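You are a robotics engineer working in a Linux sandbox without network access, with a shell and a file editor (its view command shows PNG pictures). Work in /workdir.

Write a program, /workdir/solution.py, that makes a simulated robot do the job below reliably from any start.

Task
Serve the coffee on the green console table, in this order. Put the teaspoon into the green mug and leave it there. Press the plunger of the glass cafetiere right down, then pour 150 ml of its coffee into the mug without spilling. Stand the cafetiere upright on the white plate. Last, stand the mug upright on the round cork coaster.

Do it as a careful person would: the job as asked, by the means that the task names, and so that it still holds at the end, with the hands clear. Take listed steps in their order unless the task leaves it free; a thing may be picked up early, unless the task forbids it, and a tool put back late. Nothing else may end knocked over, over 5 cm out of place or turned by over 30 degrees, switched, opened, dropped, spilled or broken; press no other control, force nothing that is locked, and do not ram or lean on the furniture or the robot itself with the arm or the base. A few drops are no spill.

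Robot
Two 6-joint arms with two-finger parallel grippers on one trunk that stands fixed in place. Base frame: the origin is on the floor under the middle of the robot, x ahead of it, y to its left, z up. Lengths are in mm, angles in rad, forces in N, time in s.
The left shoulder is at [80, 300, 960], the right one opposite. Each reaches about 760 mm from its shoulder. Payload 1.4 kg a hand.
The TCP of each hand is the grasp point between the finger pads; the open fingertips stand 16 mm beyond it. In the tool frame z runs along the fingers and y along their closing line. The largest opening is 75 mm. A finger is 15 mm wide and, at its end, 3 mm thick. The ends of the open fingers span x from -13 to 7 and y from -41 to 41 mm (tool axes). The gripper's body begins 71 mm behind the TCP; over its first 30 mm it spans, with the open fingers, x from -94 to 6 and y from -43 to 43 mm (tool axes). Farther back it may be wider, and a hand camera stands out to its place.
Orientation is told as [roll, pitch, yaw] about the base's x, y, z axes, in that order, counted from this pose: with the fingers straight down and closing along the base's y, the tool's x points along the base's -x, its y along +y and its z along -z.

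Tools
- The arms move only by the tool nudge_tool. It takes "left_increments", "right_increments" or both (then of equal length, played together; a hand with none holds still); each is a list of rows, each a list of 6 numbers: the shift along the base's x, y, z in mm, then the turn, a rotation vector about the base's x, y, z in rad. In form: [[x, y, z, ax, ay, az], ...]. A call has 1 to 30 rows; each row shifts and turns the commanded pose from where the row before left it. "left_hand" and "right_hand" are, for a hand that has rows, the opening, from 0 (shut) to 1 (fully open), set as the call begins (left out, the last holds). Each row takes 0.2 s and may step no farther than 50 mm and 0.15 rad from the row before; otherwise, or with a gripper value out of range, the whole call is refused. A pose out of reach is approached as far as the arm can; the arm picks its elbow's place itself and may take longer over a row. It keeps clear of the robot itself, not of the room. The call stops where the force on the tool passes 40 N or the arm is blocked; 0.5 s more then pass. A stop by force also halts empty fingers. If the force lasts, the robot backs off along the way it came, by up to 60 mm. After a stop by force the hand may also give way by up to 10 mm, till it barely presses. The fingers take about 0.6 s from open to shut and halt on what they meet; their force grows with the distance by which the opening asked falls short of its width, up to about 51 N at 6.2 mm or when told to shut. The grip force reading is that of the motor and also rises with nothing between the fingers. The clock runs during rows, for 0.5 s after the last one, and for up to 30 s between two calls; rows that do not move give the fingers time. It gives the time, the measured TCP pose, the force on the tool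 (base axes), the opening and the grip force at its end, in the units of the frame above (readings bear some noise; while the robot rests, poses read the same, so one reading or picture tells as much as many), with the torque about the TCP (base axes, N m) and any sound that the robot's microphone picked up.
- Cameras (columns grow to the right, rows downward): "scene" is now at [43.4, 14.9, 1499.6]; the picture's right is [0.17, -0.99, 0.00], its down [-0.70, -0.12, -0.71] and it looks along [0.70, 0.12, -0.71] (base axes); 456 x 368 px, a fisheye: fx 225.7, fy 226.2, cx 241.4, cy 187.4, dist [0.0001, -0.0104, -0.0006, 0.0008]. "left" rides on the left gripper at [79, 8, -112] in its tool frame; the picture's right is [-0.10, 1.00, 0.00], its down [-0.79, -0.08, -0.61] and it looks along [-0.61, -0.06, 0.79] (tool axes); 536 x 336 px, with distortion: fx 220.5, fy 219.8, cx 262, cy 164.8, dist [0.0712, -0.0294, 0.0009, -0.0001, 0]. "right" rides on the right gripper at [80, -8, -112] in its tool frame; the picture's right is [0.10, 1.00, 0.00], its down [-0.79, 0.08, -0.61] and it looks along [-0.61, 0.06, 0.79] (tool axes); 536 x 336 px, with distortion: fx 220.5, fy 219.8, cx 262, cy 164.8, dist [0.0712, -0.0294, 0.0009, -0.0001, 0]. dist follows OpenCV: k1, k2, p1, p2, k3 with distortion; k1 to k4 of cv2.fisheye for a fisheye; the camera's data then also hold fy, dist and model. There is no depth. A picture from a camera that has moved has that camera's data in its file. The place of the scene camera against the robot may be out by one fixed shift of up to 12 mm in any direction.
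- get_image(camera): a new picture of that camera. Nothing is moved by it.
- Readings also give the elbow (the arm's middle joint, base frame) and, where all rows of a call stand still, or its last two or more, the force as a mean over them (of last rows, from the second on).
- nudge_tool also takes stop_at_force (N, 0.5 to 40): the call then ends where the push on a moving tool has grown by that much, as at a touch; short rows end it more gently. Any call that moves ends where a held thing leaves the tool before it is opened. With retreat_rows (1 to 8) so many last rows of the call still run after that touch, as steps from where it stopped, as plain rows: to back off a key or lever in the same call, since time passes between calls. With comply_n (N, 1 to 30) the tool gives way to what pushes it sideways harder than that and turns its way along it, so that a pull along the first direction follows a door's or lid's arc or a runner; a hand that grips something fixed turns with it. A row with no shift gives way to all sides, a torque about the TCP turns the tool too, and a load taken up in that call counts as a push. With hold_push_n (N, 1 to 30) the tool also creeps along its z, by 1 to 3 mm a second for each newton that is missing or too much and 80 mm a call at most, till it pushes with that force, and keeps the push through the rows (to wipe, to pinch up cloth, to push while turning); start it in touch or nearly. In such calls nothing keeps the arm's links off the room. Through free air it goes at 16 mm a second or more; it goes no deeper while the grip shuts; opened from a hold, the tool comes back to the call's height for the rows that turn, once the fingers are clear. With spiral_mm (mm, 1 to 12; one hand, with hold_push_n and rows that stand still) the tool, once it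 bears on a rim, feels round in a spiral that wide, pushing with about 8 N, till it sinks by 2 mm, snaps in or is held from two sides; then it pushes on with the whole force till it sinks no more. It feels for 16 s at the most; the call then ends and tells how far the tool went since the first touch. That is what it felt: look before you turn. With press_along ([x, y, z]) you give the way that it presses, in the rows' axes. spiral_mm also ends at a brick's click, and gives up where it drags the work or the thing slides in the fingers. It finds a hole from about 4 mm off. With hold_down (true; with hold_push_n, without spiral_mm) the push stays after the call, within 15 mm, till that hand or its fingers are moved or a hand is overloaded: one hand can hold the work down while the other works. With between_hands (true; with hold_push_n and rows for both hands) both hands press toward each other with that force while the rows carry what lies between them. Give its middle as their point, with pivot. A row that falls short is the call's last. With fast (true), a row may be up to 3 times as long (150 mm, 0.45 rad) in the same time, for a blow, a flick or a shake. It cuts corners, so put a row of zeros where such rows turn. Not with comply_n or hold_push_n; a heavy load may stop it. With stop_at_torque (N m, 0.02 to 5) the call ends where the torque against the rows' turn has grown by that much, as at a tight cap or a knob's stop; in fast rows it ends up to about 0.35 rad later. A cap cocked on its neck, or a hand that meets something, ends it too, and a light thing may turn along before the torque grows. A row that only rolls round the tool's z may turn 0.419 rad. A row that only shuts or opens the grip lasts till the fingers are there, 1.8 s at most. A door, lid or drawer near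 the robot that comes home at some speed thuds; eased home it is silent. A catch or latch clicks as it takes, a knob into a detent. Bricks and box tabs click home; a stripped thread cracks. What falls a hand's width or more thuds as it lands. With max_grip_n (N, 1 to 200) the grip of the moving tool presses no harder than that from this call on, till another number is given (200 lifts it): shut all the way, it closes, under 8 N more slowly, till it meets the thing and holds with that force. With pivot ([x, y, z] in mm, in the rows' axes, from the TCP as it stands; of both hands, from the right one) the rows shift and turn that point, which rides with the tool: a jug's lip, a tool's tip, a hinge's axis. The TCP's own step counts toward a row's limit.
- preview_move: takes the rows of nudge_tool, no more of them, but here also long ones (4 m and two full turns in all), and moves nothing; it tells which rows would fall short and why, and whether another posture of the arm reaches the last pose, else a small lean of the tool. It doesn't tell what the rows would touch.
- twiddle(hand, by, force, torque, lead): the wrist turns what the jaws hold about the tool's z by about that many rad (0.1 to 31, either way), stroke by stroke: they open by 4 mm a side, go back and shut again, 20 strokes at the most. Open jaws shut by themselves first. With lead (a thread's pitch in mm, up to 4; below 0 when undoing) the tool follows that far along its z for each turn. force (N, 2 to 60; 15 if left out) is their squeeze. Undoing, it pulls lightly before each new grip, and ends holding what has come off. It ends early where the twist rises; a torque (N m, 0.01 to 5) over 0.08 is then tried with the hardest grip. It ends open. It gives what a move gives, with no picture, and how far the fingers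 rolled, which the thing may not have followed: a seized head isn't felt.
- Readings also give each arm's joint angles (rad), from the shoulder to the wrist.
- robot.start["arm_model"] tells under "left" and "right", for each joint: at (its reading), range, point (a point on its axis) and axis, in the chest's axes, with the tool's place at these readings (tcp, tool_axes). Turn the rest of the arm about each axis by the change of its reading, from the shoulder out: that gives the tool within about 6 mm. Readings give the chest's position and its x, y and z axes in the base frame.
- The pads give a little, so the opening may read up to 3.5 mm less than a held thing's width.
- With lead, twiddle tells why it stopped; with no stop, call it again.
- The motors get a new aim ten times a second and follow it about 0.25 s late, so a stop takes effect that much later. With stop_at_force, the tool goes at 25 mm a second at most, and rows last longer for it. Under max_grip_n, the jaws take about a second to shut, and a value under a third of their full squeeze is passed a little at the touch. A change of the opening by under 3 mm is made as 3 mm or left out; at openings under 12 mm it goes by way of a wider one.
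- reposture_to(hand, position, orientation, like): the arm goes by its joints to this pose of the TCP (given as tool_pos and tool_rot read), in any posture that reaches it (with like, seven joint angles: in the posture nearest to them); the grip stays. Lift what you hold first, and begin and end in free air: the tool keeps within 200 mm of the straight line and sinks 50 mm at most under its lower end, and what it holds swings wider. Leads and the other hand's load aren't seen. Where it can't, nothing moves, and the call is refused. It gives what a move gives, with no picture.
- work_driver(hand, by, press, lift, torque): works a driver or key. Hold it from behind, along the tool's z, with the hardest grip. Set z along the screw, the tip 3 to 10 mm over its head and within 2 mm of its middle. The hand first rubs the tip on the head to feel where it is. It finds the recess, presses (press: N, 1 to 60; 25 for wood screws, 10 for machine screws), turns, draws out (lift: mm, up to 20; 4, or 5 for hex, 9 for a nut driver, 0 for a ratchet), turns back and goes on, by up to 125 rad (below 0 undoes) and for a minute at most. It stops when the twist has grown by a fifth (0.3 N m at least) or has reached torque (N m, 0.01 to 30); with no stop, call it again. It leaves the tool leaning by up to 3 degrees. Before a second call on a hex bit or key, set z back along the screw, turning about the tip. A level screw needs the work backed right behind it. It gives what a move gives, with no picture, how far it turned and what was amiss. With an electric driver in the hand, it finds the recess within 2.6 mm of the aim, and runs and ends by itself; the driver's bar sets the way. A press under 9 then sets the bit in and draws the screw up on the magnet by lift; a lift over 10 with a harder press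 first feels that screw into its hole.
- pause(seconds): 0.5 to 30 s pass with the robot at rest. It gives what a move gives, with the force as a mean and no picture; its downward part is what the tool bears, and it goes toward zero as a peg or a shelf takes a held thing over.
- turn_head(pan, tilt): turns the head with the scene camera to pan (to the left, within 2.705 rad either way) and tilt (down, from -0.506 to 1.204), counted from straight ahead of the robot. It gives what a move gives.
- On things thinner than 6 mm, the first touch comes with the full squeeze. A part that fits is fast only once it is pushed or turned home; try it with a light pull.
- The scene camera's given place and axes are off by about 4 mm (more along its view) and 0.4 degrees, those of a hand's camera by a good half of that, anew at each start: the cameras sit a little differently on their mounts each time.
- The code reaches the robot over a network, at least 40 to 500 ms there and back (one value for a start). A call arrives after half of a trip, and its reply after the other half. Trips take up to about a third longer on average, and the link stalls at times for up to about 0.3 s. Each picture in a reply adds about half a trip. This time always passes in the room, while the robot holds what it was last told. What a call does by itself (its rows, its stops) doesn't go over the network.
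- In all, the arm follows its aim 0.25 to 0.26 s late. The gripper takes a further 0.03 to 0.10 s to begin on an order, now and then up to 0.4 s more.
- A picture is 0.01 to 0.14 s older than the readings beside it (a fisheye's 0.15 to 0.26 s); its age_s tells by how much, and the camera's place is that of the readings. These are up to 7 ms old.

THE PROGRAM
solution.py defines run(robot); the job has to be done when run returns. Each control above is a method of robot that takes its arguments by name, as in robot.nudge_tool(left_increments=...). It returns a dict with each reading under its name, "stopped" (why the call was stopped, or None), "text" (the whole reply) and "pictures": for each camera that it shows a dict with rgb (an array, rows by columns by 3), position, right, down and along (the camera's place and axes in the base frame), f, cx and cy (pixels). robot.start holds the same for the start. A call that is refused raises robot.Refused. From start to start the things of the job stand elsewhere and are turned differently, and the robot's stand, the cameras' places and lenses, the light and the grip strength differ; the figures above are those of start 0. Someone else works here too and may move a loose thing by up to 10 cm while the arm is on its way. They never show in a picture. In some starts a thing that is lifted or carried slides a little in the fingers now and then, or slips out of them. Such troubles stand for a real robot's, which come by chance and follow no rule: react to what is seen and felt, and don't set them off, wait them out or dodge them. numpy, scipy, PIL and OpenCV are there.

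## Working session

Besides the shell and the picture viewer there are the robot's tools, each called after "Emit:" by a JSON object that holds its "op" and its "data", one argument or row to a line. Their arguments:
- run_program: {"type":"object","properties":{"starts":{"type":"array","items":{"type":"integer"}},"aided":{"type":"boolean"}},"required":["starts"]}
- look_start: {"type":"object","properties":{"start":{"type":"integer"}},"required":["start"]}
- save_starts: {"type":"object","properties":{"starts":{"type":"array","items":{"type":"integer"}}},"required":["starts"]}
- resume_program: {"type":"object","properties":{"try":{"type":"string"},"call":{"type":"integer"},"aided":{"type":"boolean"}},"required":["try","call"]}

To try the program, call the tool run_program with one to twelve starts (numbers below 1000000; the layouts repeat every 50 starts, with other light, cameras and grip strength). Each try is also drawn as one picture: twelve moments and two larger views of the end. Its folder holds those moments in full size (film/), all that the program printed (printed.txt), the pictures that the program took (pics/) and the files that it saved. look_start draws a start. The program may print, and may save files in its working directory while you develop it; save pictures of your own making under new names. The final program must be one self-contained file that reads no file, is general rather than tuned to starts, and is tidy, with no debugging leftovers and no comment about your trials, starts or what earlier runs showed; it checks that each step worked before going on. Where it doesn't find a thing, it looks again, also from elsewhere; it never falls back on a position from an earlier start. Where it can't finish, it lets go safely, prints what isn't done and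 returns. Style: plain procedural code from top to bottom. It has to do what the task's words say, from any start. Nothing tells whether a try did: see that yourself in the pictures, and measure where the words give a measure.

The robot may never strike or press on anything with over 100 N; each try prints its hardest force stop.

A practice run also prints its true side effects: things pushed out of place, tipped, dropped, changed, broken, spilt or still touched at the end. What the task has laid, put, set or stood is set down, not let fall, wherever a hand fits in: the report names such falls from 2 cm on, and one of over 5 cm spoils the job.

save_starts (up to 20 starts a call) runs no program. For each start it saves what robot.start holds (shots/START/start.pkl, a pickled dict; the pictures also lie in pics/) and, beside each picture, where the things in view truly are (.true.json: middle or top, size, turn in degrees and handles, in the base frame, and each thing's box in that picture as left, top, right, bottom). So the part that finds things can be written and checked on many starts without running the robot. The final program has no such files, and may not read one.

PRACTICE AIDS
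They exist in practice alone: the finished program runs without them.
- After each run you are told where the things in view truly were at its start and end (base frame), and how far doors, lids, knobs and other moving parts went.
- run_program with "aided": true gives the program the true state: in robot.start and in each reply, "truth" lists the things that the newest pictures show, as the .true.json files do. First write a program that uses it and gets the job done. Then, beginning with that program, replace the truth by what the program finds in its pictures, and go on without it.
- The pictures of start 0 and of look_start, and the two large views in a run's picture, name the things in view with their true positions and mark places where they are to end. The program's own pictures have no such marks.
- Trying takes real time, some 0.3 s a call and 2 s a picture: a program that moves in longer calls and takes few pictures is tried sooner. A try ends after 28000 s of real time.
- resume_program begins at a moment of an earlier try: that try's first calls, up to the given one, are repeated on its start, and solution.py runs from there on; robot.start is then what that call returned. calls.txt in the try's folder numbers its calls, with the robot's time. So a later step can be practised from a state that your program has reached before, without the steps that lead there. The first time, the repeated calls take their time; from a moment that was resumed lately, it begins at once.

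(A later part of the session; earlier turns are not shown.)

```bash
cd /workdir; cat src/p1.py src/p2.py
```

```text
"""Serve coffee: spoon into the mug, press the plunger, pour 150 ml, cafetiere onto the plate, mug onto the coaster.

Lengths are in mm and angles in rad. A pose is a pair (position, rotation matrix) in the base frame.
"""
from itertools import product
from types import SimpleNamespace

import cv2
import numpy as np
from scipy.ndimage import grey_opening, map_coordinates
from scipy.sparse.csgraph import dijkstra
from scipy.spatial.transform import Rotation

DEG = np.pi / 180
EX, EY, UP = np.eye(3)
TABLE = 912.0
SIDE = {"left": 1.0, "right": -1.0}


# ---------------------------------------------------------------- geometry

def length(v):
    return np.linalg.norm(v, axis=-1)


def unit(v):
    return v / (length(v)[..., None] + 1e-9)


def ramp(x, zero, one):
    return np.clip((x - zero) / (one - zero), 0, 1)


def wrap(angle):
    return (angle + np.pi) % (2 * np.pi) - np.pi


def by_cost(plans):
    """Plans (cost, ...), the cheapest first."""
    return sorted(plans, key=lambda plan: plan[0])


def cheapest(plans):
    """The cheapest of some plans (cost, what); (inf, None) if none has a finite cost."""
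    return by_cost([(np.inf, None), *plans])[0]


def toward(angle):
    """Level unit vectors with these bearings."""
    return np.stack([np.cos(angle), np.sin(angle), np.zeros_like(angle)], -1)


def bearing(v):
    return np.arctan2(v[..., 1], v[..., 0])


def spin(vector):
    """Rotation matrix of a rotation vector."""
    return cv2.Rodrigues(np.asarray(vector, float))[0]


def turn_between(a, b):
    return Rotation.from_matrix(b @ a.T).as_rotvec()


def yawed(points, angle):
    """Points turned about the vertical; the angles broadcast against them."""
    c, s = np.cos(angle), np.sin(angle)
    x, y, z = np.moveaxis(points, -1, 0)
    return np.stack(np.broadcast_arrays(c * x - s * y, s * x + c * y, z), -1)


def aim(heading, pitch, roll=0.0):
    """Tool axes for fingers that point along a bearing, pitched down from level; unrolled, the camera is below."""
    return spin(UP * heading) @ spin(EY * (np.pi / 2 + pitch)) @ spin(UP * roll)


def compose(a, b):
    return a[0] + a[1] @ b[0], a[1] @ b[1]


def inverse(a):
    return -a[0] @ a[1], a[1].T


def shifted(pose, shift):
    return pose[0] + shift, pose[1]


def between_poses(a, b, share):
    return a[0] + (b[0] - a[0]) * share, spin(turn_between(a[1], b[1]) * share) @ a[1]


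def line(a, b, step=30.0, turn=0.12):
    """Poses on the straight way from a (left out) to b."""
    n = int(max(1, np.ceil(length(b[0] - a[0]) / step), np.ceil(length(turn_between(a[1], b[1])) / turn)))
    return [between_poses(a, b, share) for share in np.arange(1, n + 1) / n]


# ---------------------------------------------------------------- the arms

UPPER_ARM, FOREARM, WRIST_LINK, ELBOW_BEND = 264.0, 252.3, 74.0, 0.2401
WRIST_TO_TCP = np.array([44.0, 0.0, 166.3])
JOINT_LOW = np.array([-1.7, -1.4, 0.75, -1.5, -1.5, -2.0])
JOINT_HIGH = np.array([1.7, 1.6, 2.9, 1.5, 1.5, 2.0])
LEEWAY = np.array([0.1, 0.1, 0.35, 0.03, 0.03, 0.05])         # of the commands beyond that range
STIFFNESS = np.array([80.0, 80.0, 80.0, 10.0, 10.0, 10.0])      # N m per rad
FRICTION = np.array([0.25, 0.45, 0.55, 0.5, 0.4, 0.35]) * DEG    # by how much a moving joint trails,
LOAD_FRICTION = 0.04                                             # and its share of what a load bends it


def shoulder(hand):
    return np.array([60.0, 300.0 * SIDE[hand], 960.0])


def skeleton(hand, q):
    """A point on each joint's axis, the axes, and the tool pose."""
    ahead, across = toward(q[0]), toward(q[0] + np.pi / 2)
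    slopes = np.array([q[1], q[1] + q[2] - ELBOW_BEND, q[1] + q[2] + q[3]])
    links = np.outer(np.sin(slopes), ahead) + np.outer(np.cos(slopes), UP)
    points = shoulder(hand) + np.cumsum([0 * UP, 20 * ahead, UPPER_ARM * links[0], FOREARM * links[1],
                                         WRIST_LINK * links[2], 0 * UP], 0)
    wrist = spin(UP * q[0]) @ spin(EY * slopes[2])
    tool = wrist @ spin(EX * q[4]) @ spin(UP * q[5])
    axes = np.array([UP, across, across, across, wrist[:, 0], tool[:, 2]])
    return points, axes, (points[5] + tool @ WRIST_TO_TCP, tool)


def tool_pose(hand, q):
    return skeleton(hand, q)[2]


def joints_for(hand, pose):
    """Joint angles for a tool pose; out of reach, the elbow comes out straight, which is beyond its range."""
    wrist = pose[0] - pose[1] @ WRIST_TO_TCP - shoulder(hand)
    swing = bearing(wrist)
    m = spin(-UP * swing) @ pose[1]
    slope = np.arctan2(m[0, 2], m[2, 2]) % (2 * np.pi)
    out = np.hypot(wrist[0], wrist[1]) - 20 - WRIST_LINK * np.sin(slope)
    up = wrist[2] - WRIST_LINK * np.cos(slope)
    bend = np.arccos(np.clip((out ** 2 + up ** 2 - UPPER_ARM ** 2 - FOREARM ** 2) / (2 * UPPER_ARM * FOREARM), -1, 1))
    lift = np.arctan2(out, up) - np.arctan2(FOREARM * np.sin(bend), UPPER_ARM + FOREARM * np.cos(bend))
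    return np.array([swing, lift, bend + ELBOW_BEND, slope - lift - bend - ELBOW_BEND,
                     -np.arcsin(np.clip(m[1, 2], -1, 1)), np.arctan2(m[1, 0], m[1, 1])])


def joint_margin(q):
    return min(np.min(q - JOINT_LOW), np.min(JOINT_HIGH - q))


def read_pose(reading, hand):
    rotation = Rotation.from_euler("xyz", reading[hand + "_tool_rot"]).as_matrix() @ np.diag([-1.0, 1.0, -1.0])
    return np.array(reading[hand + "_tool_pos"], float), rotation


def sag(hand, q, weight, centre):
    """How far the command must lead each joint to bear a weight (N) at a point of the tool frame."""
    points, axes, (tcp, tool) = skeleton(hand, q)
    return weight * np.cross(axes, tcp + tool @ centre - points)[:, 2] / 1000 / STIFFNESS


def hand_balls(gap):
    """Balls (x, y, z, radius) in the tool frame that cover the fingers, the gripper and its camera."""
    finger = [(1, 2, 11, 5), (-1, 4, -2, 8), (-5, 7, -18, 12), (-8, 12, -38, 15), (-12, 16, -56, 19),
              (-28, 7, -22, 10), (-44, 10, -42, 15), (-50, 14, -58, 18), (-78, 10, -60, 15)]
    fingers = [(x, side * (gap / 2 + y), z, r) for side in (-1, 1) for x, y, z, r in finger]
    body = [(x, y, -86, 22) for x in (-14, -44, -74) for y in (-28, 0, 28)]
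    return np.array(fingers + body + [(-44, 0, -125, 34), (20, 0, -125, 14), (50, 0, -125, 12), (84, 0, -124, 19)])


def arm_balls(hand, q, gap):
    """Balls (x, y, z, radius) in the base frame that cover an arm, from the fingertips to the shoulder."""
    points, axes, (tcp, tool) = skeleton(hand, q)
    balls = hand_balls(gap)
    balls[:, :3] = tcp + balls[:, :3] @ tool.T
    slope = q[1] + q[2] + np.pi / 2
    crook = points[2] - 60 * (toward(q[0]) * np.sin(slope) + UP * np.cos(slope))
    links = [(points[4] - 60 * axes[4], points[4], 3, 40), (points[4], points[3], 3, 42),
             (points[3], crook, 7, 42), (crook, points[2], 2, 55), (points[2], points[1], 6, 45)]
    return np.vstack([balls] + [np.c_[np.linspace(a, b, n), np.full(n, r)] for a, b, n, r in links])


# ---------------------------------------------------------------- outlines of the things
# A thing's frame has its origin on the table; x points to the handle of the mug or the cafetiere, and along the
# spoon to the tip of its bowl. An outline is a table with a row for each edge point: place, tangent, the side from
# which it can be seen, distance from that place to the silhouette, the shade inside, and whether yaw leaves it alone.

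GREEN, WHITE, CORK, STEEL, BLACK, DARK, WOOD, LIGHT = range(8)
KNOB_UP, KNOB_DOWN = 327.0, 209.0
BODY = {"mug": (43.0, 100.0), "pot": (47.0, 185.0)}     # radius and height of what hides other things
MUG_WALL = np.array([(40.5, 9), (42, 30), (42.3, 60), (43, 98)])
MUG_HANDLE = [(48, 86), (60, 85), (72, 78), (77, 62), (75, 45), (65, 32), (48, 28)]
POT_HANDLE = [(55, 137), (80, 138), (90, 134), (95, 122), (95, 55), (92, 45), (84, 39), (55, 30)]
SPOON_STEM = np.array([(-116, 1.5, 4.5), (-92, 2, 4.5), (-68, 6, 3.5), (-48, 11, 2.8), (-30, 13, 2.5)])


def resample(points, n):
    points = np.array(points, float)
    along = np.r_[0, np.cumsum(length(np.diff(points, axis=0)))]
    return np.stack([np.interp(np.linspace(0, along[-1], n), along, column) for column in points.T], 1)


def upright(profile):
    """Points (x, z) of a profile as points of the plane y = 0."""
    return np.outer(profile[:, 0], EX) + np.outer(profile[:, 1], UP)


def edge(points, shade, radius=0.0, facing=0.0, is_round=False, tangent=None):
    """Outline rows for a curve that runs anticlockwise round its shade, as the viewer sees it."""
    rows = np.zeros((len(points), 12))
    rows[:, :3], rows[:, 6:9], rows[:, 9], rows[:, 10], rows[:, 11] = points, facing, radius, shade, is_round
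    rows[:, 3:6] = unit(np.gradient(points, axis=0)) if tangent is None else tangent
    return rows


def tube(points, shade, radius, **kind):
    tangent = unit(np.gradient(points, axis=0))
    return np.vstack([edge(points, shade, radius, tangent=side * tangent, **kind) for side in (1, -1)])


def circle(radius, height, shade, n, outward=0.0, sense=1):
    """A level circle, seen from outside (outward 1), from across the middle (-1) or from anywhere (0)."""
    spokes = toward(np.arange(n) * 2 * np.pi / n)
    return edge(radius * spokes + height * UP, shade, facing=outward * spokes, is_round=True,
                tangent=sense * np.cross(UP, spokes))


def knob_outline(height, n=8):
    angles = np.arange(n) * 2 * np.pi / n
    return np.vstack([edge(np.tile(height * UP, (n, 1)), BLACK, 12.0, is_round=True,
                           tangent=np.outer(np.cos(angles), UP) + np.outer(np.sin(angles), across))
                      for across in (EX, EY)])


def rim_outline(n):
    return np.vstack([circle(40.3, 99.7, GREEN, n, 1, -1), circle(40, 98, LIGHT, n, -1)])


def mug_outline():
    wall = resample(MUG_WALL, 10)
    return np.vstack([tube(wall[:, 1:] * UP, GREEN, wall[:, 0], is_round=True), circle(36.5, 1, GREEN, 16, 1),
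                      rim_outline(32), tube(upright(resample(MUG_HANDLE, 12)), GREEN, 5.0)])


def pot_outline(knob):
    heights = np.outer([35, 44, 53, 62], UP)
    parts = [knob_outline(knob), circle(49, 178, STEEL, 16, -1), tube(upright(resample(POT_HANDLE, 22)), DARK, 5.7),
             tube(np.outer([168, 174, 180], UP), STEEL, 49.0, is_round=True), tube(heights, BLACK, 43.0, is_round=True)]
    for middle in np.arange(4) * np.pi / 2:         # the coffee shows between the four steel straps
        spokes = toward(middle + np.linspace(-30, 30, 5) * DEG)
        parts.append(edge(47 * spokes + 29 * UP, BLACK, facing=spokes, is_round=True))
        for side in (-1, 1):
            spoke = toward(middle + side * 37.5 * DEG)
            parts.append(edge(48 * spoke + heights, BLACK, facing=spoke, tangent=side * UP))
    return np.vstack(parts)


def spoon_outline():
    stem = resample(SPOON_STEM, 12)
    bowl = toward(np.linspace(-145, 145, 13) * DEG) * [21, 14, 0] + 8 * UP
    end = edge(np.array([(-118, 2, 1.5), (-118, 0, 1.5), (-118, -2, 1.5)]), STEEL)
    return np.vstack([tube(upright(stem), STEEL, stem[:, 2]), edge(bowl, STEEL, is_round=True), end])


def outline(s, name):
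    if name == "pot":
        return pot_outline(s.knob)
    return {"mug": mug_outline, "spoon": spoon_outline, "plate": lambda: circle(99, 19, WHITE, 40),
            "coaster": lambda: circle(50, 3, CORK, 28)}[name]()


def behind_cylinder(points, eye, radius, height):
    """Whether an upright cylinder at the origin stands between points and the eye."""
    ray = eye - points
    t = np.clip(-np.sum(points[..., :2] * ray[..., :2], -1) / np.sum(ray[..., :2] ** 2, -1), 0, 1)
    nearest = points + t[..., None] * ray
    depth = np.sqrt(np.maximum(radius ** 2 - np.sum(nearest[..., :2] ** 2, -1), 0))
    return (t > 0) & (depth > 0) & (nearest[..., 2] - depth * ray[..., 2] / length(ray[..., :2]) < height)


def silhouette(rows, eye, name):
    """Edge points of an outline as seen from the eye (in the thing's frame), their outward normals, and which show."""
    sight = eye - rows[:, :3]
    tangent, radius = rows[:, 3:6], rows[:, 9:10]
    square = sight - tangent * np.sum(sight * tangent, -1, keepdims=True)
    near = np.clip(radius / length(square)[..., None], 0, 0.95)
    normal = unit(np.cross(tangent, sight)) * np.sqrt(1 - near ** 2) + unit(square) * near
    points = rows[:, :3] + radius * normal
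    shows = np.sum(unit(sight) * rows[:, 6:9], -1) >= 0.25 * length(rows[:, 6:9])
    if name in BODY:
        sticks_out = length(rows[:, :2]) > BODY[name][0] + 4
        shows &= ~(sticks_out & behind_cylinder(points, eye, *BODY[name]))
    return points, normal, shows


# ---------------------------------------------------------------- pictures
# One Kalman filter holds what is uncertain: the joints' offsets, the cameras' mounts and the places of the things.

SLOT = {"left": slice(0, 6), "right": slice(6, 12), "left camera": slice(12, 18), "right camera": slice(18, 24),
        "scene camera": slice(24, 30), "mug": slice(30, 33), "pot": slice(33, 36), "spoon": slice(36, 39),
        "plate": slice(39, 42), "coaster": slice(42, 45)}
THINGS = ("mug", "pot", "plate", "coaster", "spoon")
SPREAD = np.r_[[2 * DEG] * 12, ([1.5] * 3 + [0.2 * DEG] * 3) * 2, [7.0] * 3, [0.3 * DEG] * 3,
               [6.0, 6.0, 8 * DEG] * 5]
DRIFT = np.r_[[0.2 * DEG] * 12, [0.0] * 12, [0.5] * 3, [0.0] * 3, [0.4, 0.4, 0.5 * DEG] * 5]     # from picture to picture
OUTLINE_SLACK = np.array([0.9, 0.9, 0.7])       # in pixels: how far a whole outline may seem shifted or swollen
ENOUGH_SUPPORT = {"mug": 0.3, "pot": 0.17, "plate": 0.4, "coaster": 0.25, "spoon": 0.3}


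def forget(s, name):
    """Make a part of the estimate as uncertain as it was at first."""
    s.cov[SLOT[name], :] = s.cov[:, SLOT[name]] = 0
    doubt(s, name, SPREAD[SLOT[name]])


def doubt(s, name, spread):
    """Add to the uncertainty of a part of the estimate."""
    s.cov = s.cov.copy()
    s.cov[SLOT[name], SLOT[name]] += np.diag(np.square(spread))


def place(s, name):
    return np.r_[s.x[SLOT[name]][:2], s.base[name]]


def yaw(s, name):
    return wrap(s.x[SLOT[name]][2])


def true_joints(s, hand):
    return joints_for(hand, read_pose(s.reading, hand)) + s.x[SLOT[hand]]


def camera_as_read(picture):
    return np.array(picture["position"], float), np.array([picture[k] for k in ("right", "down", "along")], float).T


def camera_pose(view, x):
    mount = x[SLOT[view.name + " camera"]]
    if view.name == "scene":
        return view.mount[0] + mount[:3], spin(mount[3:]) @ view.mount[1]
    tool = tool_pose(view.name, view.joints + x[SLOT[view.name]])
    return compose(tool, (view.mount[0] + mount[:3], spin(mount[3:]) @ view.mount[1]))


def project(view, camera, points):
    """Pixels of points; those that the lens cannot show land far outside the picture."""
    x, y, z = np.moveaxis((points - camera[0]) @ camera[1], -1, 0)
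    lens, k, r = view.picture, view.picture["dist"], np.hypot(x, y) + 1e-9
    angle = np.arctan2(r, z)
    if lens["model"] == "fisheye":
        scale = angle * np.polyval([k[3], k[2], k[1], k[0], 1], angle ** 2) / r
    else:
        t = np.tan(np.minimum(angle, 1.45))
        scale = t * np.polyval([k[4], k[1], k[0], 1], np.minimum(t * t, 2.4)) / r
    return np.stack([lens["cx"] + lens["f"] * x * scale, lens["cy"] + lens["fy"] * y * scale], -1)


def shade_maps(rgb):
    """How much each pixel looks like each shade, after balancing the picture on its bright grey parts."""
    image = cv2.GaussianBlur(np.float32(rgb), (0, 0), 0.7)
    pixels = image[::4, ::4].reshape(-1, 3)
    grey = pixels[(pixels.max(1) < 1.6 * pixels.min(1)) & (pixels.max(1) < 245) & (pixels.min(1) > 70)]
    white = np.median(grey[grey[:, 1] >= np.median(grey[:, 1])], 0) if len(grey) > 200 else [162, 150, 142]
    r, g, b = np.moveaxis(image / np.float32(white), -1, 0)
    red, yellow, bright = (r - g) / (r + g + 0.07), (g - b) / (g + b + 0.07), np.maximum(r, g)
    green = ramp(yellow - red, 0.08, 0.36)
    return np.stack([green, ramp(b, 0.35, 1.2), ramp(g, 0.38, 0.58) * ramp(yellow, 0.04, 0.12) * ramp(red, 0.0, 0.06),
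                     ramp(red, 0.23, 0.05) * ramp(bright, 0.1, 0.3) * (1 - green), ramp(bright, 0.7, 0.15) * (1 - green),
                     ramp(bright, 0.9, 0.3) * ramp(red, 0.25, 0.08) * (1 - green), ramp(red, 0.12, 0.19),
                     np.log(bright + 0.03)])


def robot_mask(s, view):
    """The pixels that the robot itself covers."""
    camera, mask = camera_pose(view, s.x), np.zeros(view.picture["rgb"].shape[:2], np.uint8)
    ring = toward(np.arange(10) * np.pi / 5)
    for hand in SIDE:
        gap, shapes = s.reading[hand + "_finger_gap"], []
        if hand == view.name:
            shapes.append(np.array(list(product((8, -94), (-45, 45), (-70, -100)))))
            finger = np.array([(7, 0, 16), (7, 3, 16), (-5, 3, 16), (7, 7, -8), (7, 0, -70), (7, 12, -30),
                               (-60, 0, -40), (-60, 14, -40), (7, 12, -70)]) + gap / 2 * EY
            root = np.array([(7, 12, -30), (7, 32, -58), (7, 32, -72), (7, 0, -72), (-50, 20, -50)]) + gap / 2 * EY
            shapes += [part * [1, side, 1] for part in (finger, root) for side in (-1, 1)]
            outlines = [project(view, view.mount, shape) for shape in shapes]
        else:
            balls = arm_balls(hand, true_joints(s, hand), gap)
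            outlines = []
            for ball in balls[unit(balls[:, :3] - camera[0]) @ camera[1][:, 2] > 0.3]:
                sight = unit(ball[:3] - camera[0])
                across = unit(np.cross(sight, camera[1][:, 0]))
                outlines.append(project(view, camera, ball[:3] + (ball[3] + 6) * ring @ [across, np.cross(sight, across), sight]))
        for points in outlines:
            cv2.fillConvexPoly(mask, cv2.convexHull(np.int32(np.round(points))), 1)
    return cv2.dilate(mask, np.ones((7, 7), np.uint8)) > 0


def make_view(s, name, picture):
    view = SimpleNamespace(name=name, picture=picture, mount=camera_as_read(picture), shades=shade_maps(picture["rgb"]))
    if name != "scene":
        view.joints = joints_for(name, compose(view.mount, inverse(s.mount[name])))
        view.mount = s.mount[name]
    view.shades[:, robot_mask(s, view)] = np.nan
    return view


def sample(view, shade, pixels):
    """Shade values at pixels; NaN outside the picture and on the robot."""
    where = np.broadcast_arrays(shade, pixels[..., 1], pixels[..., 0])
    return map_coordinates(view.shades, where, order=1, cval=np.nan)


def hidden_by_others(s, name, points, eye):
    hidden = np.zeros(points.shape[:-1], bool)
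    for other in BODY:
        if other != name and other in s.known:
            hidden |= behind_cylinder(points - place(s, other), eye - place(s, other), *BODY[other])
    return hidden


def contrasts(s, view, name, rows, spots):
    """For each spot (x, y, yaw) and outline row: the shade inside less that outside; NaN where it cannot be seen."""
    camera = camera_pose(view, s.x)
    origin, angle = np.c_[spots[:, :2], np.full(len(spots), s.base[name])][:, None], spots[:, 2:]
    points, normal, shows = silhouette(rows, yawed(camera[0] - origin, -angle), name)
    points, normal = origin + yawed(points, angle), yawed(normal, angle)
    step = np.clip(length(points - camera[0]) / 160, 2.5, 5.0)[..., None]
    depth = np.where(rows[:, 9:10] > 0, np.minimum(step, rows[:, 9:10]), step)
    inside, outside = (sample(view, rows[:, 10], project(view, camera, points + d * normal)) for d in (-depth, step))
    return np.where(shows & ~hidden_by_others(s, name, points, camera[0]), inside - outside, np.nan)


def scores(s, views, name, rows, spots):
    """The evidence for a thing at each spot: edges that show count for it, edges that are missing against it."""
    parts = np.array_split(spots, 1 + len(spots) // 2000)
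    return sum(np.concatenate([np.nansum(contrasts(s, view, name, rows, part) - 0.15, 1) for part in parts])
               for view in views)


def support(s, views, name, spot):
    """The mean contrast of a thing's outline at a spot; it is low as well where little of it can be seen."""
    rows = outline(s, name)
    found = np.hstack([contrasts(s, view, name, rows, spot[None]) for view in views])
    return np.nansum(found) / max(np.isfinite(found).sum(), 0.25 * len(rows))


def search(s, views, name, middle, reach):
    """The best spot (x, y, yaw) for a thing within reach (along x and y) of a place."""
    rows = outline(s, name)
    xs, ys = (middle[i] + np.arange(-reach[i], reach[i] + 1, 5.0) for i in (0, 1))
    spots = np.array(list(product(xs, ys, [0.0])))
    if len(s.clutter):
        spots = spots[spots[:, 0] < np.maximum(np.interp(spots[:, 1], s.clutter[:, 1], s.clutter[:, 0]) - 45, xs[0] + 1)]
    spots = spots[np.argsort(-scores(s, views, name, rows[rows[:, 11] > 0][::2], spots))[:60]]
    if not rows[:, 11].all():
        spots = (spots[:, None] + np.outer(np.arange(-180, 180, 5) * DEG, UP)).reshape(-1, 3)
    best = spots[np.argmax(scores(s, views, name, rows, spots))]
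    spots = best + np.array(list(product([-2.0, 0, 2], [-2.0, 0, 2], np.arange(-4, 5, 2) * DEG)))
    return spots[np.argmax(scores(s, views, name, rows, spots))]


def find_edges(view, shade, pixels, normal, reach):
    """How far along its normal each edge point finds the sharpest fall of its shade, and how sharp that is."""
    offsets = np.arange(-reach - 2, reach + 2.01, 0.5)
    profile = sample(view, shade[:, None], pixels[:, None] + offsets[:, None] * normal[:, None])
    fall, offsets = np.nan_to_num(profile[:, :-6] - profile[:, 6:]), offsets[3:-3]
    best = np.argmax((fall * (1 - 0.3 * (offsets / (reach + 1)) ** 2))[:, 1:-1], 1) + 1
    before, peak, after = (fall[np.arange(len(best)), best + i] for i in (-1, 0, 1))
    between = np.clip((after - before) / np.maximum(2 * peak - before - after, 1e-3), -1, 1)
    return offsets[best] + 0.25 * between, np.clip(peak, 0, 1)


def expected_edges(s, view, outlines, layout, step):
    """Shades, pixels and normals of the outlines' edge points, the pixels' slopes along step, and whose they are.

    layout(step) gives the pose of the camera and the poses of the things; step counts in standard deviations.
    """
    (eye, _), poses = layout(step)
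    tables = []
    for (name, rows), (origin, axes) in zip(outlines.items(), poses):
        points, normal, shows = silhouette(rows, (eye - origin) @ axes, name)
        shows &= ~hidden_by_others(s, name, origin + points @ axes.T, eye)
        tables.append(np.c_[points, points + 0.2 * normal, points + 0.2 * rows[:, 3:6], rows[:, 10]][shows])

    def pixels_at(step, first=0):
        camera, poses = layout(step)
        return project(view, camera, np.vstack([origin + table[:, first:first + 3] @ axes.T
                                                for table, (origin, axes) in zip(tables, poses)]))

    pixels = pixels_at(step)
    normal = unit(pixels_at(step, 6) - pixels)[:, ::-1] * [1, -1]
    normal *= np.sign(np.sum((pixels_at(step, 3) - pixels) * normal, 1))[:, None]
    slopes = np.stack([(pixels_at(step + 0.01 * way) - pixels) * 100 for way in np.eye(len(step))], -1)
    owner = np.repeat(np.arange(len(tables)), [len(table) for table in tables])
    return np.vstack(tables)[:, 9], pixels, normal, slopes, owner


def rough_fit(view, shade, pixels, normal, slopes):
    """Search the ways in which the estimate moves the picture most; gives the best step, in standard deviations."""
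    inside = np.isfinite(sample(view, shade, pixels))
    if inside.sum() < 10:
        return np.zeros(slopes.shape[-1])
    _, size, ways = np.linalg.svd(slopes[inside].reshape(-1, slopes.shape[-1]), full_matrices=False)
    size, ways, chance = size[:7] / np.sqrt(inside.sum()), ways[:7], np.random.default_rng(0)
    slopes, tries = slopes @ ways.T, int(np.clip(np.prod(np.maximum(size, 1)) * 8, 60, 4000))
    steps = 1.3 * chance.normal(size=(tries, len(size)))
    for scatter in (5.0, 3.0, 2.0, 1.0, 0.0):
        moved = pixels + np.einsum("nij,kj->kni", slopes, steps)
        contrast = sample(view, shade, moved - 2.5 * normal) - sample(view, shade, moved + 2.5 * normal)
        best = steps[np.argsort(0.3 * length(steps) ** 2 - np.nansum(contrast, 1))[:tries // 40]]
        steps = np.vstack([best] + [best + chance.normal(size=best.shape) * np.minimum(0.7, 0.6 * scatter / size)
                                    for _ in range(24)])
    return best[0] @ ways


def fit(s, view, outlines, layout, n):
    """The step of n numbers that lays the outlines on a picture, its covariance, and the mean strength of the edges."""
    step = rough_fit(view, *expected_edges(s, view, outlines, layout, np.zeros(n))[:4])
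    step = np.r_[step, np.zeros(3 * len(outlines))]
    for reach in (6, 4, 3, 2, 2):
        shade, pixels, normal, slopes, owner = expected_edges(s, view, outlines, layout, step[:n])
        miss, strength = find_edges(view, shade, pixels, normal, reach)
        slopes = np.einsum("ni,nij->nj", normal, slopes)
        miss = miss + slopes @ step[:n]
        slack = np.c_[normal, np.ones(len(normal))] * OUTLINE_SLACK
        slopes = np.hstack([slopes] + [slack * (owner == i)[:, None] for i in range(len(outlines))])
        for _ in range(5):
            weight = 0.5 * strength ** 2 / (1 + ((miss - slopes @ step) / (0.4 * reach + 0.4)) ** 2) ** 2
            information = slopes.T @ (slopes * weight[:, None]) + np.eye(len(step))
            step = np.linalg.solve(information, slopes.T @ (weight * miss))
    return step[:n], np.linalg.inv(information)[:n, :n], strength.sum() / max(len(strength), 1)


def refine(s, view, names):
    """Update the estimate with what a picture shows of these things."""
    if not names:
        return
    drift = DRIFT.copy()
    for hand in SIDE:
        drift[SLOT[hand]] *= hand == view.name
    root = np.linalg.cholesky(s.cov + np.diag(drift ** 2 + 1e-12))

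    def layout(step):
        x = s.x + root @ step
        return camera_pose(view, x), [(np.r_[x[SLOT[name]][:2], s.base[name]], spin(UP * x[SLOT[name]][2])) for name in names]

    step, cov, _ = fit(s, view, {name: outline(s, name) for name in names}, layout, len(s.x))
    s.x, s.cov = s.x + root @ step, root @ cov @ root.T


def find_part(s, view, name, rows, pose, spread):
    """The shift (of about this spread) that lays a part of a thing in this pose on a picture, and its edges' strength."""
    camera = camera_pose(view, s.x)
    step, _, strength = fit(s, view, {name: rows}, lambda step: (camera, [shifted(pose, spread * step)]), 3)
    return spread * step, strength
```

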